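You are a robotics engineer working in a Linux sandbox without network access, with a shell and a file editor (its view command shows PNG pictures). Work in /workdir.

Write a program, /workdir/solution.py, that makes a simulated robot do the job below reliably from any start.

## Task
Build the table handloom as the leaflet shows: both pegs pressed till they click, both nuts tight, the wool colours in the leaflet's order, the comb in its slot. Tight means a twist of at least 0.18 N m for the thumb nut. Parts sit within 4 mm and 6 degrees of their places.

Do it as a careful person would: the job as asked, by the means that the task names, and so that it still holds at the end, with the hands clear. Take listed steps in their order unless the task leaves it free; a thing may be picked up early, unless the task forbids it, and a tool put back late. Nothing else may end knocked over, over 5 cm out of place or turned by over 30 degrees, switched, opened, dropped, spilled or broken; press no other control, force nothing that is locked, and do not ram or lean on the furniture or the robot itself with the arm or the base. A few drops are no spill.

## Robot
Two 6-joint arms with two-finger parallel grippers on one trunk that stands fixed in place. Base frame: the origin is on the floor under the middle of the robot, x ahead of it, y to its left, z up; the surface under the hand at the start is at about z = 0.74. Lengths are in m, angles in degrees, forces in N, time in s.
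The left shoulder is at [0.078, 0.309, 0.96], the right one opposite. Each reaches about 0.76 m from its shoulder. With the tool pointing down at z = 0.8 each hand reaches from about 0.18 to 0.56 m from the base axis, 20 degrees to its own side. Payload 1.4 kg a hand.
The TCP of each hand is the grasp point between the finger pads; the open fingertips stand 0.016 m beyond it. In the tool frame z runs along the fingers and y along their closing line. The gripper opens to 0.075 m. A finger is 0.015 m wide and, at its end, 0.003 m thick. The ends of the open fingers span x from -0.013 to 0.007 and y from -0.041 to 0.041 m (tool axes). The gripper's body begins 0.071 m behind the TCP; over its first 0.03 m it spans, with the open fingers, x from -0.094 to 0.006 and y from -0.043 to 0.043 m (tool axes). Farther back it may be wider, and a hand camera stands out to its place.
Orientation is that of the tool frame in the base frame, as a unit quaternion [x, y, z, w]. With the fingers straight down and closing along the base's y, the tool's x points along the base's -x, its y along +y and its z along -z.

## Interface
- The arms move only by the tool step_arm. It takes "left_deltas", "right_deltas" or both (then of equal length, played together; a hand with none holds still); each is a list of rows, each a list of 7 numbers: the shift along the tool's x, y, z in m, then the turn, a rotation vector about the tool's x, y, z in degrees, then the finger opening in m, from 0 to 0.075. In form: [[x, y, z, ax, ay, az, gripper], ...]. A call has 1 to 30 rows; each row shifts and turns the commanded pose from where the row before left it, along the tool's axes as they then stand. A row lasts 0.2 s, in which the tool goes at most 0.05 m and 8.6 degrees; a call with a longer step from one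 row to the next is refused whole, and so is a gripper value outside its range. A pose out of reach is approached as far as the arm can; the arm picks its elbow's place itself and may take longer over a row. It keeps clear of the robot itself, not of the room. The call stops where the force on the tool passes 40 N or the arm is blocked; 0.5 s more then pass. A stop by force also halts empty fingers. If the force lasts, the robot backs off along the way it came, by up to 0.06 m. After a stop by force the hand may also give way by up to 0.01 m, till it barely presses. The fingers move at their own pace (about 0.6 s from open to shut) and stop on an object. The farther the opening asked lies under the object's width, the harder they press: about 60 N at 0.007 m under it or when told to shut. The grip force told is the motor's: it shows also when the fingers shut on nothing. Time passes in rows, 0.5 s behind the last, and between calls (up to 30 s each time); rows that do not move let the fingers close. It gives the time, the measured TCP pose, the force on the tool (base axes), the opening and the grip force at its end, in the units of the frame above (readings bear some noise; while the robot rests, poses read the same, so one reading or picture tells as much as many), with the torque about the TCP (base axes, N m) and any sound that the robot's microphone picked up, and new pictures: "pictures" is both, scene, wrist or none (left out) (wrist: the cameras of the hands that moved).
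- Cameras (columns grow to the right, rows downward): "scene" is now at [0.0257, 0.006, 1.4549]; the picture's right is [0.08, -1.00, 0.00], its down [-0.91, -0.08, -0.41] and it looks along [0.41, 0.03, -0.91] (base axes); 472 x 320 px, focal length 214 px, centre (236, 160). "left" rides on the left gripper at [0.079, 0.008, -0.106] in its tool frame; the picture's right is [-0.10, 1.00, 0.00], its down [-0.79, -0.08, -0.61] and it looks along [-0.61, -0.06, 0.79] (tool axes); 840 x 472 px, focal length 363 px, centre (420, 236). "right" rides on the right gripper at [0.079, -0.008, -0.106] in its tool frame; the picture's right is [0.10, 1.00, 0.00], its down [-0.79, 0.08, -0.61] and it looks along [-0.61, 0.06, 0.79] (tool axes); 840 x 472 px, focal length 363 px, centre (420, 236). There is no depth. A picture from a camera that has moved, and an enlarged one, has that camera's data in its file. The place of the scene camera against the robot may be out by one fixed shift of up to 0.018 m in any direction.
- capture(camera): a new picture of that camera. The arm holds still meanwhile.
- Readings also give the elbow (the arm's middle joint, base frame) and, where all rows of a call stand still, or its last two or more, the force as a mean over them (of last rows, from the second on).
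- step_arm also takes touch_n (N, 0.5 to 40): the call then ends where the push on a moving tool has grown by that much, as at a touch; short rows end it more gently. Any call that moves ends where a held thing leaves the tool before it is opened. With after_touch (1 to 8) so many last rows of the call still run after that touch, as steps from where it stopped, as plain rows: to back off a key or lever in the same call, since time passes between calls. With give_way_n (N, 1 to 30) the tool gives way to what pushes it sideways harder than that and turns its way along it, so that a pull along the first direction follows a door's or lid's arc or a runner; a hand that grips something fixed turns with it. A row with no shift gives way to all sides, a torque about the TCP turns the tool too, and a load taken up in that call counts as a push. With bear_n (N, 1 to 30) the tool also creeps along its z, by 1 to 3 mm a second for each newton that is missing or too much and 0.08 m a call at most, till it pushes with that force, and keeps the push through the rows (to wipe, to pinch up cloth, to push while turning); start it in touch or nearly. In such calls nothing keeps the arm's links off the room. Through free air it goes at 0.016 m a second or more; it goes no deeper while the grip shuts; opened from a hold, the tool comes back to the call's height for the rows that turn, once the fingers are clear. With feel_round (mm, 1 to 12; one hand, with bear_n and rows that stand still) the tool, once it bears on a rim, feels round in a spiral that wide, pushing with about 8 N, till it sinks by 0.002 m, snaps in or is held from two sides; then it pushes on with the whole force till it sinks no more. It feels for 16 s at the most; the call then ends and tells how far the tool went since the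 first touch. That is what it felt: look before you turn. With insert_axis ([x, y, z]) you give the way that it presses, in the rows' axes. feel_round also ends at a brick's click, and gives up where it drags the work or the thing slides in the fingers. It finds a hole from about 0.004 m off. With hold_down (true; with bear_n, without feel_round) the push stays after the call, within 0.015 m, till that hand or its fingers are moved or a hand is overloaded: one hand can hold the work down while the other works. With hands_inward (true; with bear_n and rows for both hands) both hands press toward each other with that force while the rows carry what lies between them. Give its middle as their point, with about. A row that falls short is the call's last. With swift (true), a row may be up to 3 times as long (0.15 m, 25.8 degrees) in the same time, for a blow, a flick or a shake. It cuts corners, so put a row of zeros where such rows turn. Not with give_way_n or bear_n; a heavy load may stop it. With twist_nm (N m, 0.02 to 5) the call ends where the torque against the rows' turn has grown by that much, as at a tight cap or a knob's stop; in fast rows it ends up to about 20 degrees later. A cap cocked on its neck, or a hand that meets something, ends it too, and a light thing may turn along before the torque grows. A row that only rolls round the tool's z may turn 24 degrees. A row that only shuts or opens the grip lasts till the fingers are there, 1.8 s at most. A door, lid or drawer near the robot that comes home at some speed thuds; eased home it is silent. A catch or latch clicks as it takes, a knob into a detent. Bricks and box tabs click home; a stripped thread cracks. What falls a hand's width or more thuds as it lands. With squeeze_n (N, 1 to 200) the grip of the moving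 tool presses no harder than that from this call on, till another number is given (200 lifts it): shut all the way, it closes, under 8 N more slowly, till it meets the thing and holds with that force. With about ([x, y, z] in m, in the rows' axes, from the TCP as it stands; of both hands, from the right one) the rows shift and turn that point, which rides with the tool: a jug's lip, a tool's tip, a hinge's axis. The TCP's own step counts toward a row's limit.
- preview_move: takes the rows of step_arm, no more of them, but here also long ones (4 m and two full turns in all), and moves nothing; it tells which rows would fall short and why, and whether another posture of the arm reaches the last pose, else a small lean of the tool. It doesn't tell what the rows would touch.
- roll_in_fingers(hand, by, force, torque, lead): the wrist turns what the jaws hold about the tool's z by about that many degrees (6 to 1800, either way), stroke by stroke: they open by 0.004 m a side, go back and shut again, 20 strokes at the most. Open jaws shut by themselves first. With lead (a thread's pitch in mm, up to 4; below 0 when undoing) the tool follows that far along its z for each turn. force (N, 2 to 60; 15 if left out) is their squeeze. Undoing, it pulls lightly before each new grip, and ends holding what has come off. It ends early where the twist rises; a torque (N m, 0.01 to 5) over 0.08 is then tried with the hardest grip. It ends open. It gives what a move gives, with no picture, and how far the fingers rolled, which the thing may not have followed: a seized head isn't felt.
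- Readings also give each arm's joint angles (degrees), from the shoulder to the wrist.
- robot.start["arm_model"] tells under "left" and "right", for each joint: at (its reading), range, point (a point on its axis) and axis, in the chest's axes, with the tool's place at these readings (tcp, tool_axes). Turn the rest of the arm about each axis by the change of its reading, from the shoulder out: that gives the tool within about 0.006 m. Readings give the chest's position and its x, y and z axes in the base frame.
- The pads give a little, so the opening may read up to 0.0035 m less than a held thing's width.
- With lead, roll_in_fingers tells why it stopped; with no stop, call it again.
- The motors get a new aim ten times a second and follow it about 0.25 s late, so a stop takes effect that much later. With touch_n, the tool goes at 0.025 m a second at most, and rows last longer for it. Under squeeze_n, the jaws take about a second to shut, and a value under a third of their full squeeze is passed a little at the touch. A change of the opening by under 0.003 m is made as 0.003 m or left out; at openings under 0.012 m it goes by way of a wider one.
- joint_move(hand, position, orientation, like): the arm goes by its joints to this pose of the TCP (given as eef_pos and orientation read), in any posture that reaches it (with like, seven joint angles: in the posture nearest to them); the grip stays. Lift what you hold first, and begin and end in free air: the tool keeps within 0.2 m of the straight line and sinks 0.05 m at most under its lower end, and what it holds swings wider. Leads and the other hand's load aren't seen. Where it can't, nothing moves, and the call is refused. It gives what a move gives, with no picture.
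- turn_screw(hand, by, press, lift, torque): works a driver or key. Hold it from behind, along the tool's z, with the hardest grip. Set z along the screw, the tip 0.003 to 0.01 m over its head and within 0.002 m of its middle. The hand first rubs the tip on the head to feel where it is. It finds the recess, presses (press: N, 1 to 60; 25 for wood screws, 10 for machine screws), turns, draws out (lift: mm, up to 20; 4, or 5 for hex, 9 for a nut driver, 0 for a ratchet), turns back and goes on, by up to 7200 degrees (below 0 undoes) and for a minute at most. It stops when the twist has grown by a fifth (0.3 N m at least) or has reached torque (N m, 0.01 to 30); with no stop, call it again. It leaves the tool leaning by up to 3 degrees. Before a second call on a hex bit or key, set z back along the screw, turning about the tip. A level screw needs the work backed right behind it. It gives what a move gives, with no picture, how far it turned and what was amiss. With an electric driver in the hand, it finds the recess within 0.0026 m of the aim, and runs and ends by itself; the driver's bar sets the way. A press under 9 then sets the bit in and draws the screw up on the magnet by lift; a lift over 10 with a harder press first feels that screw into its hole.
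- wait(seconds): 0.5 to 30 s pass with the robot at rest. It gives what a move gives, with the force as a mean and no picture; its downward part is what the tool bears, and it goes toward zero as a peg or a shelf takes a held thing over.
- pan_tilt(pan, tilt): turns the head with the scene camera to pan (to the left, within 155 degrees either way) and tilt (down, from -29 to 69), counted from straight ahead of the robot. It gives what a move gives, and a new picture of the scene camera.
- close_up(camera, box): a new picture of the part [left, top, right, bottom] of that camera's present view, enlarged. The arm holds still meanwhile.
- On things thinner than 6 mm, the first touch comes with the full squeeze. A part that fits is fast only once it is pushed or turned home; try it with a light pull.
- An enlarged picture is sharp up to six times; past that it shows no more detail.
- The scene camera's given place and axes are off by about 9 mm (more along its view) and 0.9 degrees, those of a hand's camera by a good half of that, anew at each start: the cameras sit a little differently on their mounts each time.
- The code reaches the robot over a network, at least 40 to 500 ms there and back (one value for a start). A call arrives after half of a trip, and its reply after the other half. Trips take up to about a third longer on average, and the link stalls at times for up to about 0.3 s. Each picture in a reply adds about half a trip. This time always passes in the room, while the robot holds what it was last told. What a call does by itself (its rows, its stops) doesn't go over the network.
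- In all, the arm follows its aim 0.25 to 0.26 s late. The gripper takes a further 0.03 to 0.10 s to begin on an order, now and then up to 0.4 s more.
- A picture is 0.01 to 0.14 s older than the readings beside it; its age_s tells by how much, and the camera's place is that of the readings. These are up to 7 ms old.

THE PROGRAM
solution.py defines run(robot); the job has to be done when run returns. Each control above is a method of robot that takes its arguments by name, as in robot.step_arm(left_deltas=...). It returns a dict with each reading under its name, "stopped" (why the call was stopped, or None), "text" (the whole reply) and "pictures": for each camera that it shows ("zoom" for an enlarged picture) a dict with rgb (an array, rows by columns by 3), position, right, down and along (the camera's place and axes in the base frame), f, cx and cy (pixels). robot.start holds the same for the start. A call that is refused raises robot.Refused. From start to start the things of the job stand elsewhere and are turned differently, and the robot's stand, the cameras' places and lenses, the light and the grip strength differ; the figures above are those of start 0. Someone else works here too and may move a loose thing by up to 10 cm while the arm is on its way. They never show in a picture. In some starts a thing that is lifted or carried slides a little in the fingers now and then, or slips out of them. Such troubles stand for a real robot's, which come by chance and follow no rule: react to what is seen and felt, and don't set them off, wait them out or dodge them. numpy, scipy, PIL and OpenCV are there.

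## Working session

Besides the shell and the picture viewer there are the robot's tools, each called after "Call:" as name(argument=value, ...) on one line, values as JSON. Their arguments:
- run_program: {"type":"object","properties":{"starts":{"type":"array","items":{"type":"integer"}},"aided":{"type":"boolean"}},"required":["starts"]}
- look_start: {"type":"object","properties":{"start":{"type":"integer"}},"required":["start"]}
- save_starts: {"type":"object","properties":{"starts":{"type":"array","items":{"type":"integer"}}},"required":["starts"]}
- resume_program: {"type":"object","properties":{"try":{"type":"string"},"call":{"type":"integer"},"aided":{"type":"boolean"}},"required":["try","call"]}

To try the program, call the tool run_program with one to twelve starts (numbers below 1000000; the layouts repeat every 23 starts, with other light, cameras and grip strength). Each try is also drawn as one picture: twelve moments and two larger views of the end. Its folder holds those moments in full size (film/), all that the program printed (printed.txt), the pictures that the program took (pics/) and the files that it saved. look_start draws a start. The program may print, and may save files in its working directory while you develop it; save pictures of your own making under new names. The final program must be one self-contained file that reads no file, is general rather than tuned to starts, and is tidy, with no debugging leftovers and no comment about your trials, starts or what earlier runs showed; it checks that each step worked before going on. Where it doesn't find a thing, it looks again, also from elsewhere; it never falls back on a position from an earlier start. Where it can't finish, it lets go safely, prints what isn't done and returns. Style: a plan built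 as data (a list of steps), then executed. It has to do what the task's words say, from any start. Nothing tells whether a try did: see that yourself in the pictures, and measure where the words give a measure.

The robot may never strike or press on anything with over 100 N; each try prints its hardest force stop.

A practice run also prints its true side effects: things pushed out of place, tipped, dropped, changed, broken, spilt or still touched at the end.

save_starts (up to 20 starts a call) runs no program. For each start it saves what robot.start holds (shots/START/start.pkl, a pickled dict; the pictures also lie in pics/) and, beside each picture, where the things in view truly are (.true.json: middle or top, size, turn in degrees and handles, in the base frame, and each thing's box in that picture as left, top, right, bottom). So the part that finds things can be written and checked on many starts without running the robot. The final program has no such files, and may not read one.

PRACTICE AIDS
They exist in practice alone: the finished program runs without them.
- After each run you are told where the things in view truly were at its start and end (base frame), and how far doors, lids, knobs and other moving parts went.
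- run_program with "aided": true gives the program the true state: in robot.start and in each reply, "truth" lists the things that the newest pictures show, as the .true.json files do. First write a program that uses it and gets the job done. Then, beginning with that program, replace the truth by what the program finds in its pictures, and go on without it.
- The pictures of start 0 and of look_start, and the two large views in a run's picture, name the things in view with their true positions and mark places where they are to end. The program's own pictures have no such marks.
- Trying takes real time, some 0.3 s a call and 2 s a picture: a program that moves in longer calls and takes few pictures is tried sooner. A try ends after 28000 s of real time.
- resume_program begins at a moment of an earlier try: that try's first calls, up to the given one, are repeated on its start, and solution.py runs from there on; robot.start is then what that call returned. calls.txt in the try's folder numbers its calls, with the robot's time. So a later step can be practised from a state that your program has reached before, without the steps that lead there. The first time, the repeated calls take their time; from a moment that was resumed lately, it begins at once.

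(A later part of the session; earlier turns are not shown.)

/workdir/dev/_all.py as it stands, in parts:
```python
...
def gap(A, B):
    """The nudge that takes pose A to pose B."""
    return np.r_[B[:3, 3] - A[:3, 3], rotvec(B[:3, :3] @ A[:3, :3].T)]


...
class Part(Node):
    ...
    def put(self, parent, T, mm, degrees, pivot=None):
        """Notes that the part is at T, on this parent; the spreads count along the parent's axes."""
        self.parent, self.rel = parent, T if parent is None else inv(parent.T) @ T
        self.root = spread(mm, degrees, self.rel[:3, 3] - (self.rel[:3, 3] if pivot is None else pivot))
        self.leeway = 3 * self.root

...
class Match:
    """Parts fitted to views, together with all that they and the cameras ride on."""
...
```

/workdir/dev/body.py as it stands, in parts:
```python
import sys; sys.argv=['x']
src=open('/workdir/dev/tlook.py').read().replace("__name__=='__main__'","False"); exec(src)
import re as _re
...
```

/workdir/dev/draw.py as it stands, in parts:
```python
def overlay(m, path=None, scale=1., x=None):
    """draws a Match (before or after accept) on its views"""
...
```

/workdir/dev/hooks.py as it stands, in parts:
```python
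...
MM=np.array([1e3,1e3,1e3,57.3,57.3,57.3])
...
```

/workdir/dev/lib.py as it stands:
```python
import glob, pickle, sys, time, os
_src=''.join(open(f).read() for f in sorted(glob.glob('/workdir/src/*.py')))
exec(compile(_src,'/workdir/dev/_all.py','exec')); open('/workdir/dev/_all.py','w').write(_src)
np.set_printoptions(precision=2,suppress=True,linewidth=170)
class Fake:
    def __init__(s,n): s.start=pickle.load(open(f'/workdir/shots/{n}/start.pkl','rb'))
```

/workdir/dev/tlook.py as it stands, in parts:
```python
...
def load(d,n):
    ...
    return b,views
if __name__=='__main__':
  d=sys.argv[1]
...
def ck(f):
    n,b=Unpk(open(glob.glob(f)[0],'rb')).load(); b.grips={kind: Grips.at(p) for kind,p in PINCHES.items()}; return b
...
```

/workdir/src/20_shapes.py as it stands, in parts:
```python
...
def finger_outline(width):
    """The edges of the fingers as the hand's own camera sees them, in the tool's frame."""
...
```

Call:
run_program(starts=[48,49,51,53,55,57], aided=true)

```text
start 48: the program ran to its end; ended at 4417 s after 1816 calls; force stops 0; side effects: none; picture: runs/040_start48/film.png
truly, at the start (base frame, m): loom base middle [0.584, -0.017, 0.767], turned -89.0 degrees; warp beam middle [0.476, -0.26, 0.757], turned 5.0 degrees; red heddle rod middle [0.48, -0.306, 0.754], turned 5.0 degrees; warp beam middle [0.483, -0.353, 0.757], turned 5.0 degrees; loom upright middle [0.534, 0.392, 0.754], turned -83.0 degrees; loom upright middle [0.538, 0.303, 0.754], turned -83.0 degrees; bobbin rail middle [0.506, 0.206, 0.766], turned 2.0 degrees; red wool bobbin middle [0.593, -0.398, 0.764], turned -85.0 degrees; blue wool bobbin middle [0.433, -0.411, 0.764], turned -85.0 degrees; cream wool bobbin middle [0.518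, -0.465, 0.764], turned -85.0 degrees; green wool bobbin middle [0.598, -0.458, 0.764], turned -85.0 degrees; yellow wool bobbin middle [0.438, -0.471, 0.764], turned -85.0 degrees; black wool bobbin middle [0.513, -0.404, 0.764], turned -85.0 degrees; small beating comb middle [0.373, 0.29, 0.755], turned -178.0 degrees; warping peg middle [0.353, -0.418, 0.77], turned -85.0 degrees; thumb nut middle [0.353, 0.393, 0.755], turned -88.0 degrees
truly, at the end (base frame, m): loom base middle [0.368, -0.003, 0.767], turned -91.0 degrees; warp beam middle [0.374, -0.005, 0.801], turned 89.0 degrees; red heddle rod middle [0.374, -0.002, 0.845], turned 89.0 degrees; warp beam middle [0.373, -0.003, 0.889], turned 89.0 degrees; loom upright middle [0.385, -0.113, 0.843], turned -91.0 degrees; loom upright middle [0.39, 0.106, 0.843], turned -91.0 degrees; bobbin rail middle [0.399, -0.003, 0.932], turned -91.0 degrees; red wool bobbin middle [0.593, -0.398, 0.764], turned -85.0 degrees; blue wool bobbin middle [0.433, -0.411, 0.764], turned -85.0 degrees; cream wool bobbin middle [0.518, -0.465, 0.764], turned -85.0 degrees; green wool bobbin middle [0.598, -0.458, 0.764], turned -85.0 degrees; yellow wool bobbin middle [0.438, -0.471, 0.764], turned -85.0 degrees; black wool bobbin middle [0.513, -0.404, 0.764], turned -85.0 degrees; small beating comb middle [0.373, 0.29, 0.755], turned -178.0 degrees; warping peg middle [0.31, 0.083, 0.8], turned -10.0 degrees; thumb nut middle [0.384, 0.366, 0.755], turned -91.0 degrees
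Stopped at 12 ('tighten_nut', -1) the nut does not come tight
calls 1816 real 2426 troubles ['D:nut', '640 nut?', '653 nut?', '669 nut?', '855 nut does not come tight', '1043 nut does not come tight', '1236 nut does not come tight', '1429 nut does not come tight', '1621 nut does not come tight']

start 49: the program ran to its end; ended at 1615 s after 842 calls; force stops 0; side effects: loom peg1 on the floor; picture: runs/040_start49/film.png
truly, at the start (base frame, m): loom base middle [0.61, 0.033, 0.767], turned -93.0 degrees; warp beam middle [0.507, -0.206, 0.757], turned 2.0 degrees; red heddle rod middle [0.509, -0.252, 0.754], turned 2.0 degrees; warp beam middle [0.511, -0.299, 0.757], turned 2.0 degrees; loom upright middle [0.576, 0.426, 0.754], turned -88.0 degrees; loom upright middle [0.574, 0.338, 0.754], turned -88.0 degrees; bobbin rail middle [0.535, 0.243, 0.766], turned -2.0 degrees; red wool bobbin middle [0.618, -0.348, 0.764], turned -88.0 degrees; blue wool bobbin middle [0.458, -0.355, 0.764], turned -88.0 degrees; cream wool bobbin middle [0.54, -0.412, 0.764], turned -88.0 degrees; green wool bobbin middle [0.62, -0.408, 0.764], turned -88.0 degrees; yellow wool bobbin middle [0.46, -0.415, 0.764], turned -88.0 degrees; black wool bobbin middle [0.538, -0.351, 0.764], turned -88.0 degrees; small beating comb middle [0.407, 0.337, 0.755], turned 178.0 degrees; warping peg middle [0.378, -0.358, 0.77], turned -88.0 degrees; thumb nut middle [0.396, 0.44, 0.755], turned -92.0 degrees
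truly, at the end (base frame, m): loom base middle [0.4, 0.01, 0.767], turned -90.0 degrees; warp beam middle [0.507, -0.206, 0.757], turned 2.0 degrees; red heddle rod middle [0.509, -0.252, 0.754], turned 2.0 degrees; warp beam middle [0.511, -0.299, 0.757], turned 2.0 degrees; loom upright middle [0.422, -0.099, 0.843], turned -90.0 degrees; loom upright middle [0.42, 0.121, 0.843], turned -90.0 degrees; bobbin rail middle [0.535, 0.243, 0.766], turned -2.0 degrees; red wool bobbin middle [0.618, -0.348, 0.764], turned -88.0 degrees; blue wool bobbin middle [0.458, -0.355, 0.764], turned -88.0 degrees; cream wool bobbin middle [0.54, -0.412, 0.764], turned -88.0 degrees; green wool bobbin middle [0.62, -0.408, 0.764], turned -88.0 degrees; yellow wool bobbin middle [0.46, -0.415, 0.764], turned -88.0 degrees; black wool bobbin middle [0.538, -0.351, 0.764], turned -88.0 degrees; small beating comb middle [0.408, 0.337, 0.755], turned 178.0 degrees; warping peg middle [0.339, 0.095, 0.8], turned -10.0 degrees; thumb nut middle [0.396, 0.44, 0.755], turned -92.0 degrees
Stopped at 6 ('press_peg', -1) the peg is not where it was
calls 842 real 1058 troubles ['D:peg', '304 peg?', '393 peg?', '463 peg?', '529 peg?', '610 peg?', '689 peg?', '770 peg?']

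start 51: the program ran to its end; ended at 1969 s after 1526 calls; force stops 0; side effects: none; picture: runs/040_start51/film.png
truly, at the start (base frame, m): loom base middle [0.599, -0.013, 0.767], turned -93.0 degrees; warp beam middle [0.539, -0.218, 0.757], turned -1.0 degrees; red heddle rod middle [0.538, -0.264, 0.754], turned -1.0 degrees; warp beam middle [0.538, -0.311, 0.757], turned -1.0 degrees; loom upright middle [0.594, 0.419, 0.754], turned -92.0 degrees; loom upright middle [0.585, 0.331, 0.754], turned -92.0 degrees; bobbin rail middle [0.54, 0.239, 0.766], turned -6.0 degrees; red wool bobbin middle [0.642, -0.366, 0.764], turned -91.0 degrees; blue wool bobbin middle [0.482, -0.364, 0.764], turned -91.0 degrees; cream wool bobbin middle [0.561, -0.426, 0.764], turned -91.0 degrees; green wool bobbin middle [0.641, -0.427, 0.764], turned -91.0 degrees; yellow wool bobbin middle [0.481, -0.424, 0.764], turned -91.0 degrees; black wool bobbin middle [0.562, -0.365, 0.764], turned -91.0 degrees; small beating comb middle [0.419, 0.342, 0.755], turned 174.0 degrees; warping peg middle [0.402, -0.363, 0.77], turned -91.0 degrees; thumb nut middle [0.414, 0.446, 0.755], turned -96.0 degrees
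truly, at the end (base frame, m): loom base middle [0.4, 0.0, 0.767], turned -88.0 degrees; warp beam middle [0.407, 0.0, 0.801], turned 92.0 degrees; red heddle rod middle [0.408, -0.001, 0.845], turned 92.0 degrees; warp beam middle [0.408, 0.0, 0.889], turned 92.0 degrees; loom upright middle [0.425, -0.109, 0.843], turned -88.0 degrees; loom upright middle [0.418, 0.111, 0.843], turned -88.0 degrees; bobbin rail middle [0.436, 0.001, 0.932], turned -88.0 degrees; red wool bobbin middle [0.648, -0.362, 0.764], turned -92.0 degrees; blue wool bobbin middle [0.488, -0.356, 0.764], turned -92.0 degrees; cream wool bobbin middle [0.565, -0.419, 0.764], turned -92.0 degrees; green wool bobbin middle [0.646, -0.422, 0.764], turned -92.0 degrees; yellow wool bobbin middle [0.486, -0.417, 0.764], turned -92.0 degrees; black wool bobbin middle [0.567, -0.359, 0.764], turned -92.0 degrees; small beating comb middle [0.419, 0.342, 0.755], turned 174.0 degrees; warping peg middle [0.337, 0.083, 0.8], turned -14.0 degrees; thumb nut middle [0.431, 0.11, 0.935], turned 121.0 degrees
Stopped at 13 ('set_nut', 1) the nut has not stayed in its place
calls 1526 real 1690 troubles ['D:heddle', '425 heddle?', '459 fingers do not go round heddle', '480 fingers do not go round heddle', '502 fingers do not go round heddle', '523 fingers do not go round heddle', '546 fingers do not go round heddle', 'D:nut', '914 nut?', '949 nut?', '1032 nut has not stayed in its place', '1103 nut does not go home', '1155 nut has not stayed in its place', '1404 nut does not go in', '1451 nut has not stayed in its place']

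start 53: the program ran to its end; ended at 1603 s after 1235 calls; force stops 0; side effects: none; picture: runs/040_start53/film.png
truly, at the start (base frame, m): loom base middle [0.546, -0.11, 0.767], turned -89.0 degrees; warp beam middle [0.467, -0.317, 0.757], turned 3.0 degrees; red heddle rod middle [0.47, -0.363, 0.754], turned 3.0 degrees; warp beam middle [0.472, -0.41, 0.757], turned 3.0 degrees; loom upright middle [0.571, 0.308, 0.754], turned -103.0 degrees; loom upright middle [0.545, 0.224, 0.754], turned -103.0 degrees; bobbin rail middle [0.482, 0.142, 0.766], turned -17.0 degrees; red wool bobbin middle [0.579, -0.459, 0.764], turned -87.0 degrees; blue wool bobbin middle [0.419, -0.466, 0.764], turned -87.0 degrees; cream wool bobbin middle [0.502, -0.523, 0.764], turned -87.0 degrees; green wool bobbin middle [0.582, -0.519, 0.764], turned -87.0 degrees; yellow wool bobbin middle [0.422, -0.527, 0.764], turned -87.0 degrees; black wool bobbin middle [0.499, -0.462, 0.764], turned -87.0 degrees; small beating comb middle [0.385, 0.267, 0.755], turned 163.0 degrees; warping peg middle [0.34, -0.47, 0.77], turned -87.0 degrees; thumb nut middle [0.401, 0.37, 0.755], turned -107.0 degrees
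truly, at the end (base frame, m): loom base middle [0.374, -0.048, 0.767], turned -89.0 degrees; warp beam middle [0.381, -0.049, 0.801], turned 91.0 degrees; red heddle rod middle [0.381, -0.046, 0.845], turned 91.0 degrees; warp beam middle [0.379, -0.047, 0.889], turned 91.0 degrees; loom upright middle [0.395, -0.158, 0.843], turned -89.0 degrees; loom upright middle [0.392, 0.062, 0.843], turned -89.0 degrees; bobbin rail middle [0.405, -0.048, 0.932], turned -89.0 degrees; red wool bobbin middle [0.579, -0.459, 0.764], turned -87.0 degrees; blue wool bobbin middle [0.419, -0.466, 0.764], turned -87.0 degrees; cream wool bobbin middle [0.502, -0.523, 0.764], turned -87.0 degrees; green wool bobbin middle [0.582, -0.519, 0.764], turned -87.0 degrees; yellow wool bobbin middle [0.422, -0.527, 0.764], turned -87.0 degrees; black wool bobbin middle [0.499, -0.462, 0.764], turned -87.0 degrees; small beating comb middle [0.385, 0.267, 0.755], turned 163.0 degrees; warping peg middle [0.313, 0.036, 0.801], turned 3.0 degrees; thumb nut middle [0.401, 0.37, 0.755], turned -107.0 degrees
Stopped at 11 ('set_nut', -1) the nut has not stayed in its place
calls 1235 real 1313 troubles ['D:heddle', '473 heddle?', 'D:beam', '574 beam?', 'D:rail', '672 rail?', 'D:nut', '696 nut?', '765 nut has not stayed in its place', '844 nut has not stayed in its place', '921 nut has not stayed in its place', '992 nut has not stayed in its place', '1074 nut has not stayed in its place', '1156 nut has not stayed in its place']

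start 55: the program ran to its end; ended at 309 s after 184 calls; force stops 0; side effects: none; picture: runs/040_start55/film.png
truly, at the start (base frame, m): loom base middle [0.542, 0.082, 0.767], turned -87.0 degrees; warp beam middle [0.49, -0.174, 0.757], turned 0.0 degrees; red heddle rod middle [0.49, -0.22, 0.754], turned 0.0 degrees; warp beam middle [0.491, -0.267, 0.757], turned 0.0 degrees; loom upright middle [0.521, 0.462, 0.754], turned -86.0 degrees; loom upright middle [0.521, 0.374, 0.754], turned -86.0 degrees; bobbin rail middle [0.485, 0.277, 0.766], turned 0.0 degrees; red wool bobbin middle [0.596, -0.32, 0.764], turned -90.0 degrees; blue wool bobbin middle [0.436, -0.321, 0.764], turned -90.0 degrees; cream wool bobbin middle [0.516, -0.381, 0.764], turned -90.0 degrees; green wool bobbin middle [0.596, -0.381, 0.764], turned -90.0 degrees; yellow wool bobbin middle [0.436, -0.381, 0.764], turned -90.0 degrees; black wool bobbin middle [0.516, -0.321, 0.764], turned -90.0 degrees; small beating comb middle [0.355, 0.368, 0.755], turned 180.0 degrees; warping peg middle [0.356, -0.321, 0.77], turned -90.0 degrees; thumb nut middle [0.34, 0.471, 0.755], turned -90.0 degrees
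truly, at the end (base frame, m): loom base middle [0.542, 0.084, 0.767], turned -88.0 degrees; warp beam middle [0.49, -0.174, 0.757], turned 0.0 degrees; red heddle rod middle [0.49, -0.22, 0.754], turned 0.0 degrees; warp beam middle [0.491, -0.267, 0.757], turned 0.0 degrees; loom upright middle [0.521, 0.462, 0.754], turned -86.0 degrees; loom upright middle [0.521, 0.374, 0.754], turned -86.0 degrees; bobbin rail middle [0.485, 0.277, 0.766], turned 0.0 degrees; red wool bobbin middle [0.596, -0.32, 0.764], turned -90.0 degrees; blue wool bobbin middle [0.436, -0.321, 0.764], turned -90.0 degrees; cream wool bobbin middle [0.516, -0.381, 0.764], turned -90.0 degrees; green wool bobbin middle [0.596, -0.381, 0.764], turned -90.0 degrees; yellow wool bobbin middle [0.436, -0.381, 0.764], turned -90.0 degrees; black wool bobbin middle [0.516, -0.321, 0.764], turned -90.0 degrees; small beating comb middle [0.355, 0.368, 0.755], turned 180.0 degrees; warping peg middle [0.356, -0.321, 0.77], turned -90.0 degrees; thumb nut middle [0.34, 0.471, 0.755], turned -90.0 degrees
Stopped at 2 ('draw_base',) the base is not where it was
calls 184 real 219 troubles ['35 beam?', '60 base?', '83 base?', '102 base?', '121 base?', '140 base?', '159 base?']

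start 57: the program ran to its end; ended at 3119 s after 1970 calls; force stops 0; side effects: none; picture: runs/040_start57/film.png
truly, at the start (base frame, m): loom base middle [0.637, 0.07, 0.767], turned -75.0 degrees; warp beam middle [0.503, -0.149, 0.757], turned 3.0 degrees; red heddle rod middle [0.506, -0.196, 0.754], turned 3.0 degrees; warp beam middle [0.509, -0.242, 0.757], turned 3.0 degrees; loom upright middle [0.595, 0.473, 0.754], turned -86.0 degrees; loom upright middle [0.595, 0.384, 0.754], turned -86.0 degrees; bobbin rail middle [0.559, 0.288, 0.766], turned 0.0 degrees; red wool bobbin middle [0.617, -0.29, 0.764], turned -87.0 degrees; blue wool bobbin middle [0.457, -0.299, 0.764], turned -87.0 degrees; cream wool bobbin middle [0.541, -0.355, 0.764], turned -87.0 degrees; green wool bobbin middle [0.621, -0.35, 0.764], turned -87.0 degrees; yellow wool bobbin middle [0.461, -0.359, 0.764], turned -87.0 degrees; black wool bobbin middle [0.537, -0.294, 0.764], turned -87.0 degrees; small beating comb middle [0.429, 0.379, 0.755], turned 180.0 degrees; warping peg middle [0.377, -0.304, 0.77], turned -87.0 degrees; thumb nut middle [0.414, 0.482, 0.755], turned -90.0 degrees
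truly, at the end (base frame, m): loom base middle [0.4, 0.036, 0.767], turned -92.0 degrees; warp beam middle [0.409, 0.035, 0.801], turned 88.0 degrees; red heddle rod middle [0.408, 0.037, 0.845], turned 89.0 degrees; warp beam middle [0.408, 0.037, 0.889], turned 89.0 degrees; loom upright middle [0.418, -0.075, 0.843], turned -92.0 degrees; loom upright middle [0.424, 0.145, 0.843], turned -92.0 degrees; bobbin rail middle [0.434, 0.035, 0.932], turned -91.0 degrees; red wool bobbin middle [0.435, 0.102, 0.944], turned -15.0 degrees; blue wool bobbin middle [0.435, 0.075, 0.944], turned 39.0 degrees; cream wool bobbin middle [0.434, 0.049, 0.944], turned 52.0 degrees; green wool bobbin middle [0.434, 0.022, 0.944], turned 24.0 degrees; yellow wool bobbin middle [0.433, -0.006, 0.944], turned -28.0 degrees; black wool bobbin middle [0.433, -0.032, 0.944], turned 88.0 degrees; small beating comb middle [0.505, 0.267, 0.759], turned 108.0 degrees; warping peg middle [0.342, 0.123, 0.8], turned 16.0 degrees; thumb nut middle [0.431, -0.075, 0.935], turned 166.0 degrees
Stopped at 21 ('slot_comb',) the comb is not where it was
calls 1970 real 2183 troubles ['D:beam', '500 beam?', 'D:bobbin', '1317 black bobbin?', 'D:comb', '1422 comb?', '1456 no hand can bring comb to its place', '1471 no hand can bring comb to its place', '1594 comb?', '1687 comb?', '1775 comb?', '1868 comb?']
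```

```bash
cd /workdir && cut -c1-260 runs/040_start55/log.txt | head -70
```

```text
[0] ##### STEP 0 ('take_stock',)
[11] edge 0.265
[11] unknown: []
[11] === checkpoint s01 real 54s cpu 19s
[11] ##### STEP 1 ('know_hands',)
[14] look 014 ['left'] OK | l:base=244/0.32 l:rail=295/0.40 l:upright=266/0.62 l:upright=317/0.51
[14]       left[-1.8 -7.8  0.4 -1.  -1.7 -2. ] base[-0.8  0.1 -0.1 -0.  -0.   1.1]
[17] look 017 ['left'] FAILED | l:base=323/0.41 l:black=123/0.51 l:cream=166/0.48 l:beam=101/0.50 l:beam=147/0.41 l:rail=230/0.47 l:upright=48/0.35
[20] look 020 ['right'] OK | r:base=191/0.54
[20]       right[  0.6 -10.7   2.2  -0.1  -1.7  -2.1] base[-0.9 -0.6 -0.3  0.1 -0.  -2.4]
[26] look 026 ['right'] OK | r:base=300/0.90
[26]       right[ 2.3 -0.5 -3.9 -0.8 -0.2 -0.1] base[-1.2 12.7  0.1  0.   0.  -0.1]
[26] === checkpoint s02 real 72s cpu 23s
[26] ##### STEP 2 ('draw_base',)
[35] look 035 ['left', 'scene'] OK | l:base=326/0.21 l:heddle=40/0.55 l:beam=33/0.52 l:beam=88/0.30 l:rail=286/0.36 l:upright=234/0.45 s:base=305/0.94
[35]       left[ 4.5 10.3  3.8  0.9 -0.9  0.5] base[-0.5  0.5  0.5 -0.1  0.  -0.1]
[35] !!! TROUBLE Missing('the beam is not where it was') reach:1663 <- draw_base:2090 <- carry_out:2292
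[46]    examine beam [((493, -183, 757), (0, 0, 1)), ((526, -183, 757), (0, 0, 1)), ((448, -182, 757), (0, 0, 1))]
[52] look 052 ['right', 'scene'] OK | r:base=279/0.88 s:base=150/0.97
[52]       right[-1.5 -0.1 -0.8 -0.3 -0.  -0.1] base[ 0.1  0.   0.   0.1 -0.   0. ]
[52]    examined beam (array([ 493.3, -183. ,  757.9]), array([ 0., -0., 10.]))
[52] recovered; unknown: []
[58] look 058 ['left', 'scene'] OK | l:base=326/0.31 l:heddle=47/0.68 l:red=19/0.21 l:beam=46/0.59 l:beam=103/0.33 l:rail=288/0.44 l:upright=216/0.57 s:base=305/0.94
[58]       left[ 2.2  9.   2.5 -0.   0.7 -0.9] base[-0.2  0.1  0.1 -0.   0.   0.1]
[60] look 060 ['left'] FAILED | l:base=315/0.36 l:heddle=36/0.61 l:beam=28/0.61 l:beam=89/0.34 l:rail=289/0.45
[60] !!! TROUBLE Missing('the base is not where it was') reach:1657 <- draw_base:2090 <- carry_out:2292
[74] recovered; unknown: []
[80] look 080 ['left', 'scene'] OK | l:base=331/0.37 l:heddle=48/0.65 l:red=62/0.48 l:beam=47/0.53 l:beam=111/0.35 l:rail=287/0.50 l:upright=206/0.62 s:base=297/0.94
[80]       left[-0.3  5.6  1.7 -0.2  0.6 -1.2] base[-0.4 -0.   0.4 -0.   0.  -0. ]
[83] look 083 ['left'] FAILED | l:base=298/0.43 l:heddle=24/0.54 l:beam=84/0.33 l:rail=288/0.45
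[83] !!! TROUBLE Missing('the base is not where it was') reach:1657 <- draw_base:2090 <- carry_out:2292
[94] recovered; unknown: []
[100] look 100 ['left', 'scene'] OK | l:base=328/0.37 l:heddle=44/0.59 l:beam=40/0.47 l:beam=103/0.32 l:rail=290/0.43 l:upright=211/0.64 s:base=291/0.95
[100]       left[-2.   4.1  1.7 -0.1  1.2 -1.6] base[-4.3 -1.3 -0.6  0.  -0.  -1.8]
[102] look 102 ['left'] FAILED | l:base=305/0.44 l:heddle=32/0.56 l:beam=89/0.31 l:rail=290/0.39
[102] !!! TROUBLE Missing('the base is not where it was') reach:1657 <- draw_base:2090 <- carry_out:2292
[113] recovered; unknown: []
[119] look 119 ['left', 'scene'] OK | l:base=329/0.42 l:heddle=48/0.56 l:red=64/0.64 l:beam=46/0.57 l:beam=116/0.32 l:rail=288/0.45 l:upright=205/0.62 s:base=285/0.93
[119]       left[-1.3  3.8  0.6 -0.4  0.6 -1.2] base[-0.4  1.1  0.3  0.   0.  -0.4]
[121] look 121 ['left'] FAILED | l:base=310/0.41 l:beam=94/0.47 l:rail=288/0.43 l:upright=113/0.65
[121] !!! TROUBLE Missing('the base is not where it was') reach:1657 <- draw_base:2090 <- carry_out:2292
[132] recovered; unknown: []
[138] look 138 ['left', 'scene'] OK | l:base=330/0.38 l:heddle=46/0.70 l:beam=43/0.56 l:beam=116/0.33 l:rail=286/0.49 l:upright=210/0.62 s:base=286/0.93
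[138]       left[-1.3  2.7  0.2 -0.2  0.1 -0.8] base[-0.3  0.1  0.3 -0.   0.  -0.1]
[140] look 140 ['left'] FAILED | l:base=300/0.40 l:heddle=34/0.53 l:beam=96/0.40 l:rail=289/0.49
[140] !!! TROUBLE Missing('the base is not where it was') reach:1657 <- draw_base:2090 <- carry_out:2292
[151] recovered; unknown: []
[157] look 157 ['left', 'scene'] OK | l:base=332/0.37 l:heddle=46/0.67 l:red=48/0.69 l:beam=43/0.60 l:beam=116/0.38 l:rail=286/0.41 l:upright=194/0.68 s:base=287/0.93 s:rail=20/0.55
[157]       left[-0.4  1.   0.4 -0.1  0.4 -0.7] base[-0.2  0.   0.3 -0.   0.  -0. ]
[159] look 159 ['left'] FAILED | l:base=323/0.41 l:heddle=30/0.43 l:beam=19/0.68 l:beam=92/0.46 l:rail=285/0.41
[159] !!! TROUBLE Missing('the base is not where it was') reach:1657 <- draw_base:2090 <- carry_out:2292
[170] recovered; unknown: []
[176] look 176 ['left', 'scene'] OK | l:base=327/0.39 l:heddle=46/0.54 l:beam=41/0.61 l:beam=114/0.31 l:rail=287/0.47 l:upright=204/0.68 s:base=283/0.94
[176]       left[-0.   2.2 -0.1 -0.2  0.8 -0.6] base[ 0.1  0.  -0.2 -0.   0.  -0. ]
[179] look 179 ['left'] FAILED | l:base=315/0.35 l:beam=96/0.35 l:rail=288/0.45
[179] GAVE UP Traceback (most recent call last):
  File "solution.py", line 2499, in run
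    try: b.carry_out(*step)
         ~~~~~~~~~~~^^^^^^^
  File "solution.py", line 2292, in carry_out
    return getattr(self, step)(*arguments)
           ~~~~~~~~~~~~~~~~~~~^^^^^^^^^^^^
  File "solution.py", line 2090, in draw_base
    self.reach(arm, base, grip)
    ~~~~~~~~~~^^^^^^^^^^^^^^^^^
  File "solution.py", line 1657, in reach
    raise Missing(part)
<run_path>.Missing: the base is not where it was
```

```bash
cd /workdir && cat dev/draw.py | head -40; cat > /tmp/t6.py <<'EOF'
import sys; sys.argv=['x']
exec(open('/workdir/dev/tlook.py').read().replace("__name__=='__main__'","False"))
d='runs/040_start55'
b,views=load(d,14); b0=ck(d+'/ck_011_s01.pkl')
arm=b.arms[0]
print('lens change',gap(b0.arms[0].lens.rel,arm.lens.rel)*MM, arm.width)
view=views[0]
fingers=Part('fingers', shape=finger_outline(arm.width)); fingers.put(arm, arm.T, 0, 0)
m=Match([(view,fingers)]); print(m.quality); overlay(m,'v/a.jpg')
arm.lens.rel,arm.lens.root=b0.arms[0].lens.rel,b0.arms[0].lens.root
m=Match([(view,fingers)]); print(m.quality,m.x)
a=cv2.imread('v/a.jpg'); c=cv2.imread(d+'/o014.jpg'); print(a.shape,c.shape)
cv2.imwrite('v/a.png',np.vstack([a,c]))
EOF
python /tmp/t6.py
```

```text
def overlay(m, path=None, scale=1., x=None):
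    """draws a Match (before or after accept) on its views"""
    from PIL import Image
    views=list(dict.fromkeys(v for v,_ in m.pairs)); ims={}
    if not views: return
    for v in views:
        ims[v]=cv2.resize(v.rgb,None,fx=scale,fy=scale,interpolation=cv2.INTER_CUBIC).copy()
    x=m.x if x is None else x
    edges=m.fit.edges(x)
    for (v,p),(uv,normal,_) in zip(m.pairs,m.fit.project(x,edges)):
        if len(uv)<3: continue
        d,s=v.find_edges(uv,normal,2)
        for q,ok in zip(uv,(np.abs(d)<1.2)&(s>.015)):
            c=tuple(int(round(((a+.5)*scale-.5)*8)) for a in q)
            cv2.circle(ims[v],c,7,(0,255,0) if ok else (255,0,255),-1,cv2.LINE_AA,3)
    ims=list(ims.values())
    out=np.zeros((max(i.shape[0] for i in ims),sum(i.shape[1] for i in ims),3),np.uint8); k=0
    for i in ims: out[:i.shape[0],k:k+i.shape[1]]=i; k+=i.shape[1]
    if path: Image.fromarray(out).save(path,quality=88)
    return out
lens change [-6.7 -0.3  6.5 -0.1 -0.1 -0.1] 0.0749
[(114, 0.956140350877193)]
[(114, 0.956140350877193)] [ 0.   0.   0.  -0.   0.   0.   0.1  0.4  1.5 -0.2  0.5 -0.2]
(472, 840, 3) (472, 840, 3)
```

View /workdir/v/a.png

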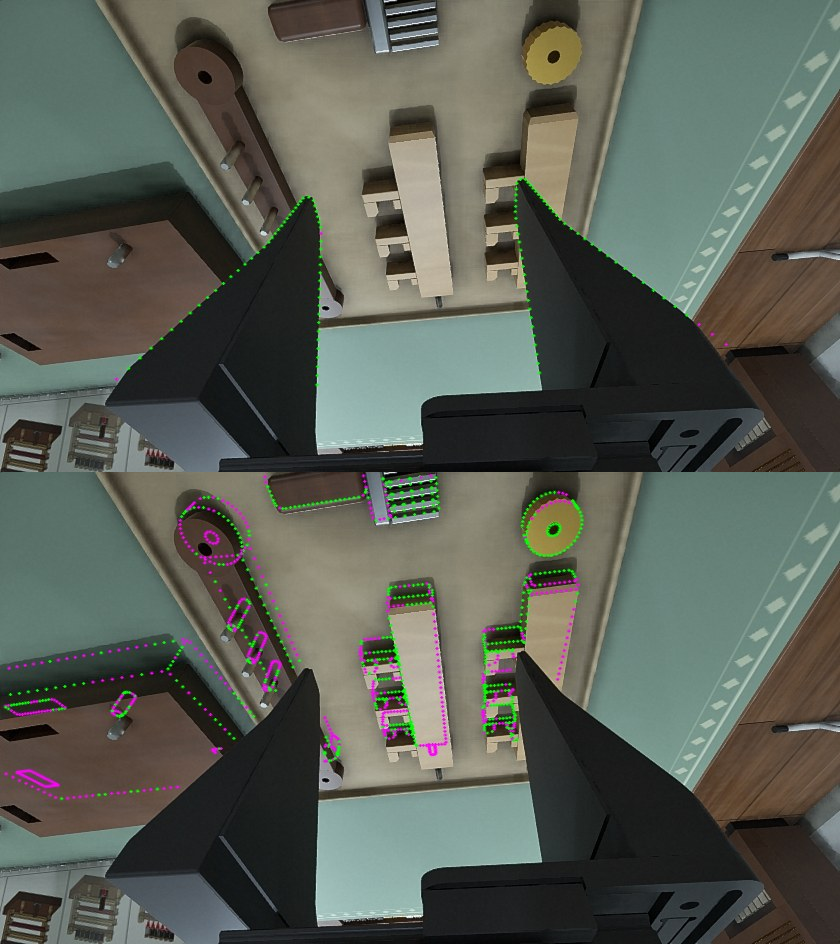

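```bash
cd /workdir && for d in runs/03[4-9]* runs/040*; do echo -n "$d: "; grep -E "look 0(1[0-9]|2[0-9]) " -A1 $d/log.txt | grep -oE "(left|right)\[[^]]*\]|FAILED|[lr]:base=[0-9/.]*" | tr '\n' ' ' | sed 's/  */ /g' | cut -c1-260; echo; done
```

```text
runs/034_start10: l:base=284/0.90 left[ 9.2 6.8 1.7 -1.4 -1.6 -0.5] l:base=394/0.93 left[ 1.5 2.7 -1.9 0.9 0.2 -0. ] r:base=219/0.86 right[ 7.5 1.9 2.1 0.3 -0.5 -0.5] r:base=307/0.89 right[ 2. -1. -3.5 -0.6 -0. 0. ] 

runs/034_start29: l:base=268/0.90 left[-15.8 -6.4 0.6 -2.2 0.3 1.4] l:base=356/0.90 left[-3.6 -0.8 -0.6 0.5 0.2 0.1] r:base=226/0.81 right[-18.6 -8.4 1.3 0.2 -0.4 -2.1] r:base=328/0.90 right[-5.7 2.5 -4.3 -0.2 0.2 -0.2] 

runs/034_start3: l:base=171/0.81 left[ 2.4 7.7 2.4 0.8 -1.9 3.3] l:base=277/0.89 left[-6.7 -3.8 0.9 -0.1 0.1 0.3] r:base=257/0.86 right[ 3. 0.5 1.9 0.9 -0.9 2.2] r:base=319/0.89 right[ 4.5 -2.5 -4.4 -1.3 -0.1 -0. ] 

runs/034_start4: l:base=204/0.87 left[10.6 -4. 1.6 -0.8 -0.2 3.2] l:base=335/0.89 left[-2.4 -1.2 -0.1 0.4 0. 0.3] r:base=224/0.85 right[ 9.3 -9.1 1.1 -0.4 0.9 0.6] r:base=343/0.90 right[ 1.4 -0.9 -2.1 -0.8 -0.1 0.2] 

runs/034_start8: l:base=254/0.87 left[-1.1 -2. 0.8 1.3 -0.7 -1.4] l:base=366/0.95 left[ 9.6 0.3 2. 0.7 -0.9 -1. ] r:base=161/0.80 right[14.2 -6.1 1.2 -0.1 -1.1 1.5] r:base=292/0.90 right[ 4.3 -1.1 -3.8 -0.7 0. -0.8] 

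runs/034_start9: l:base=251/0.69 left[-1. -2.3 -1.4 -0. 5. -2.4] l:base=321/0.90 left[ 6.6 3.2 -1.9 1.8 0.1 0. ] r:base=191/0.82 right[ 8. -1.6 2.9 -0.3 -1.7 -1.3] r:base=320/0.88 right[-3. -0.9 -3.2 -0.6 -0.3 -0.1] 

runs/035_start3: 
runs/036_start23: l:base=207/0.82 left[12.7 -2.3 -0.7 -0.2 2.9 -0.4] l:base=302/0.90 left[3.7 3.3 0. 1.1 0.2 0.1] r:base=197/0.50 right[13.3 -4.6 4.6 -3.5 -3.2 -1.3] r:base=337/0.91 right[-1.7 1.6 -1.9 -0.5 -0.8 -0.5] 

runs/036_start24: l:base=206/0.94 left[-2.3 -1.8 2.8 1.1 -2.2 -3. ] l:base=353/0.97 left[-2.5 -3.2 0.9 0.2 -0.2 0.6] r:base=223/0.91 right[-8.3 -9.4 5.8 1.7 -5.5 0.5] r:base=325/0.91 right[-2.1 1.7 -7.6 0.3 0.3 0.4] 

runs/036_start25: l:base=241/0.83 left[ 0.7 12.4 1.7 1. -0.8 2.5] l:base=353/0.90 left[-2.7 0.1 -0.2 0.2 0.2 0.3] r:base=226/0.41 right[11.7 6.2 6.7 -1.9 -2.3 2. ] r:base=336/0.91 right[-13.7 7. -2.8 -0.6 -1.8 1.1] 

runs/036_start26: l:base=247/0.81 left[ 5.5 12.1 2.3 0.6 -2. 3. ] l:base=315/0.90 left[-4.7 -2.6 0.2 -0.1 0. 0.2] r:base=257/0.84 right[ 8.5 5.5 2.3 1. -0.7 2.8] r:base=298/0.90 right[ 5.6 -2.5 -3.8 -1.3 -0.1 0.2] 

runs/036_start27: l:base=183/0.92 left[11.5 -0.4 1.1 -0.6 0.1 3.8] l:base=323/0.89 left[-3.5 -0.6 0.2 0.4 0.2 0.2] r:base=231/0.84 right[ 8.9 -4.2 0.6 -0.4 1. 0.2] r:base=325/0.90 right[ 2.5 -1.9 -1.6 -0.8 -0.2 0. ] 

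runs/036_start28: l:base=232/0.83 left[ 7.8 -1.8 2.6 0.5 -1.7 -0.6] l:base=321/0.88 left[-2. -0.6 -0.9 0.4 -0.1 0. ] r:base=237/0.85 right[-1.4 -4.3 0.9 -3.3 2.3 2.3] r:base=328/0.91 right[ 3.9 -2.7 0.9 -0.8 -0.3 -0.1] 

runs/036_start30: l:base=204/0.56 left[ 9.6 2.7 -0. 0.7 2.2 -2.6] l:base=304/0.92 left[ 6.2 5.4 -3. 1.6 0.3 -0.3] r:base=208/0.82 right[ 8.9 -1.3 1.8 -2. -0.2 0.2] r:base=320/0.90 right[-0. -2.4 0.4 -0.8 -0.6 -0.1] 

runs/036_start31: l:base=267/0.94 left[ 8.5 11.3 2.4 1.7 -1.3 -3.3] l:base=361/0.94 left[ 0.1 -1.3 0.6 0.5 -0.1 -0.1] r:base=195/0.81 right[ 5.9 3.8 2.6 0. -1.1 0.8] r:base=308/0.89 right[ 4. -1.2 -3.7 -0.9 -0.1 0.1] 

runs/036_start32: l:base=216/0.77 left[ -9.3 -12.8 -1.1 0.6 4.7 -2.9] l:base=343/0.91 left[ 1.5 3. -2.8 1.2 0.4 -0.2] r:base=167/0.82 right[ -8.8 -12.3 2.9 -0.2 -1.7 -1.8] r:base=324/0.91 right[-5.7 2.1 -4.5 -0.6 -0.2 -0.2] 

runs/036_start33: l:base=280/0.91 left[20.8 -1.2 1.6 -1. -1.3 -0.5] l:base=360/0.95 left[ 1.3 2.7 -1.2 0.9 0.2 -0.1] r:base=229/0.88 right[14. -6.4 2. 0.1 -0.6 -0.6] r:base=300/0.90 right[ 5.5 -2.3 -3.3 -0.9 0.1 -0.1] 

runs/036_start34: l:base=226/0.65 left[12.7 -0.8 -1. -1.4 2.3 1.7] l:base=381/0.93 left[ 1.8 0.6 -1. 1.4 0.4 0.6] r:base=226/0.86 right[10. -3.3 3. -0.8 -2. -0.3] r:base=255/0.87 right[ 1.8 -0.6 -2. -0.2 -0.1 -0.1] 

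runs/036_start6: l:base=295/0.91 left[-2.6 0.5 0.4 -2.1 0.2 1.7] l:base=343/0.90 left[ 0.4 1.1 -1.3 0.6 0.1 0.3] r:base=190/0.81 right[ 1. -1.3 1.8 0.1 -0.6 -1.8] r:base=316/0.90 right[-4.1 1.3 -2.9 -0.3 -0. -0.3] 

runs/037_start23: l:base=207/0.81 left[12.7 -2.4 -0.7 -0.2 3. -0.4] l:base=334/0.92 left[3.2 2.3 0.4 1. 0.1 0.2] r:base=148/0.13 right[12.8 -4.9 7.6 -2.6 -2.7 -1.7] FAILED r:base=330/0.05 

runs/037_start24: l:base=202/0.73 left[-8.2 -4.5 2.9 1.5 -2.1 -1.8] l:base=351/0.99 left[-1.3 -0.3 0.6 -0. -0.2 -0.2] r:base=216/0.32 right[ 6.2 -6.1 9.8 -0.4 -1.5 1.9] r:base=334/0.90 right[-17.2 8.2 -4.2 3.6 -1.6 -1. ] 

runs/037_start26: l:base=251/0.85 left[ 5. 12.7 2.2 0.5 -2. 2.9] l:base=317/0.90 left[-4.6 -2.9 0.2 -0.1 0. 0.2] r:base=260/0.86 right[ 8.1 5.7 1.9 0.9 -0.6 2.9] r:base=299/0.91 right[ 5.5 -2.6 -3.5 -1.3 -0.2 0. ] 

runs/037_start27: l:base=193/0.91 left[ 9.8 -1.3 1.2 -0.5 -0. 3.8] l:base=330/0.90 left[-3. -0.4 -0.5 0.4 0.4 0.3] r:base=237/0.86 right[ 8.7 -5.3 1. -0.4 0.8 0.4] r:base=325/0.90 right[ 2. -1.7 -2.6 -0.9 -0. 0.1] 

runs/037_start32: l:base=200/0.64 left[ -8.8 -10.2 -1.3 -1.3 4.5 -1.1] l:base=361/0.62 left[-5.1 0.6 -2.1 0.3 -0.3 0.2] r:base=166/0.74 right[ -6.3 -12.1 3. -0.2 -1.2 -1.8] r:base=326/0.90 right[-8.9 -0.4 -2.8 -0.1 -0.7 -0.1] 

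runs/037_start33: l:base=260/0.90 left[23. -0.3 2.6 -1.1 -1.3 -0.8] l:base=368/0.94 left[ 1.3 0.3 -2.2 0.9 -0.1 0.3] r:base=229/0.86 right[14.5 -6.4 1.9 0.2 -0.6 -0.7] r:base=300/0.89 right[ 5.1 -3. -3.4 -0.9 -0.1 -0.3] 

runs/038_start27: 
runs/039_start24: l:base=198/0.74 left[-7.3 -4.4 3.1 1.6 -2.1 -1.9] l:base=350/0.99 left[-1.4 -0.6 0.5 -0.1 -0.1 -0.2] r:base=223/0.36 right[-3.2 -8. 5.2 0.9 -4.1 1.1] r:base=331/0.91 right[-8.8 3.4 -4.7 1.6 -0.5 -0. ] 

runs/039_start26: l:base=252/0.84 left[ 5. 13.2 2.7 0.5 -1.9 2.7] l:base=320/0.90 left[-4.5 -2.8 -0.1 -0.3 0.1 0.4] r:base=260/0.85 right[ 7.6 5.4 2.2 0.9 -0.7 2.8] r:base=301/0.90 right[ 5.5 -2.1 -4.5 -1.3 0. 0.1] 

runs/039_start27: l:base=187/0.91 left[10.3 0.1 1.3 -0.5 0. 3.8] l:base=325/0.89 left[-3.3 -1. -0.1 0.3 0.4 0.4] r:base=230/0.83 right[ 8.5 -4.7 0.5 -0.5 0.9 0.3] r:base=322/0.90 right[ 2.6 -1.7 -1.8 -0.7 -0.1 0.1] 

runs/039_start32: l:base=221/0.67 left[ -8.4 -11.5 -1.9 0. 4.7 -3.1] l:base=341/0.91 left[ 3.4 2.5 -2.2 1.7 0.3 0.4] r:base=180/0.81 right[ -7.2 -12.7 2.7 -0.2 -1.7 -1.7] r:base=328/0.89 right[-4.6 -0.2 -3.4 -0.5 -0.2 -0. ] 

runs/039_start34: l:base=225/0.88 left[ 8.6 -5. -0.7 -1.2 2.6 2.6] l:base=381/0.92 left[ 2.4 4.2 -1.2 1.2 0.1 -0.1] r:base=225/0.88 right[10. -4. 3. -0.9 -2.1 -0.1] r:base=266/0.88 right[ 0.8 0.6 -2.2 -0.2 0.1 -0.1] 

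runs/039_start46: l:base=200/0.81 left[14.6 1.6 -0.3 -0.1 2.8 -0.7] l:base=309/0.90 left[-0.8 3.3 -1.3 0.9 0.4 0.2] r:base=198/0.47 right[ 8.4 0.4 5.8 -3.5 -2.7 -1.8] r:base=357/0.92 right[-2.4 1.9 -2.4 -0.3 -1.2 -0.8] 

runs/040_start48: l:base=269/0.83 left[ 5.1 6.2 1.7 1.1 -1.1 2.8] l:base=355/0.91 left[-1. -0.3 -0.6 0.5 0.2 0.5] r:base=241/0.41 right[14.6 -5.5 5.1 -1.5 -2.6 3.6] r:base=327/0.91 right[-6. 6.6 -2.1 -0.8 -1.3 0.8] 

runs/040_start49: l:base=227/0.82 left[-0.4 -5.3 4.6 0.6 -2.2 1.7] l:base=315/0.90 left[-8.8 -5.2 -0.5 -0.4 0.3 0.7] r:base=272/0.84 right[ -9.2 -13.4 2.4 1. -0.6 2.3] r:base=320/0.89 right[ 4.7 -1.9 -5. -1. 0. 0.3] 

runs/040_start51: l:base=187/0.80 left[ 5.1 6.7 2.5 0.7 -1.4 -0.5] l:base=321/0.89 left[-2.8 -1.4 -1.5 0.2 -0. 0. ] r:base=227/0.56 right[-2.4 1.4 1.7 -2.8 2. 1.5] r:base=324/0.90 right[ 2.7 -0. -0.2 -1.4 -0.8 0.1] 

runs/040_start53: l:base=184/0.81 left[ 4.2 -2.2 -0.2 0.9 2.6 -3.2] l:base=294/0.91 left[ 0.8 2.8 -2.3 1.4 0.4 -0.1] r:base=188/0.85 right[-8. -6.7 0.8 -2. 0. -0.8] r:base=314/0.91 right[-0.2 -1.6 1.4 -0.8 -0.4 -0.6] 

runs/040_start55: l:base=244/0.32 left[-1.8 -7.8 0.4 -1. -1.7 -2. ] FAILED l:base=323/0.41 r:base=191/0.54 right[ 0.6 -10.7 2.2 -0.1 -1.7 -2.1] r:base=300/0.90 right[ 2.3 -0.5 -3.9 -0.8 -0.2 -0.1] 

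runs/040_start57: l:base=295/0.38 left[17.2 -7.2 -0.7 -2. 1. 1.3] l:base=382/0.61 left[9. 7. 3.2 0.1 0.8 0.9] r:base=225/0.75 right[ 19. -11.7 4. -0.5 -1.8 -0. ] r:base=272/0.87 right[ 7.1 -5.9 -2. -0.4 0. 0.5] 
grep: runs/038_start27/log.txt: No such file or directory
```

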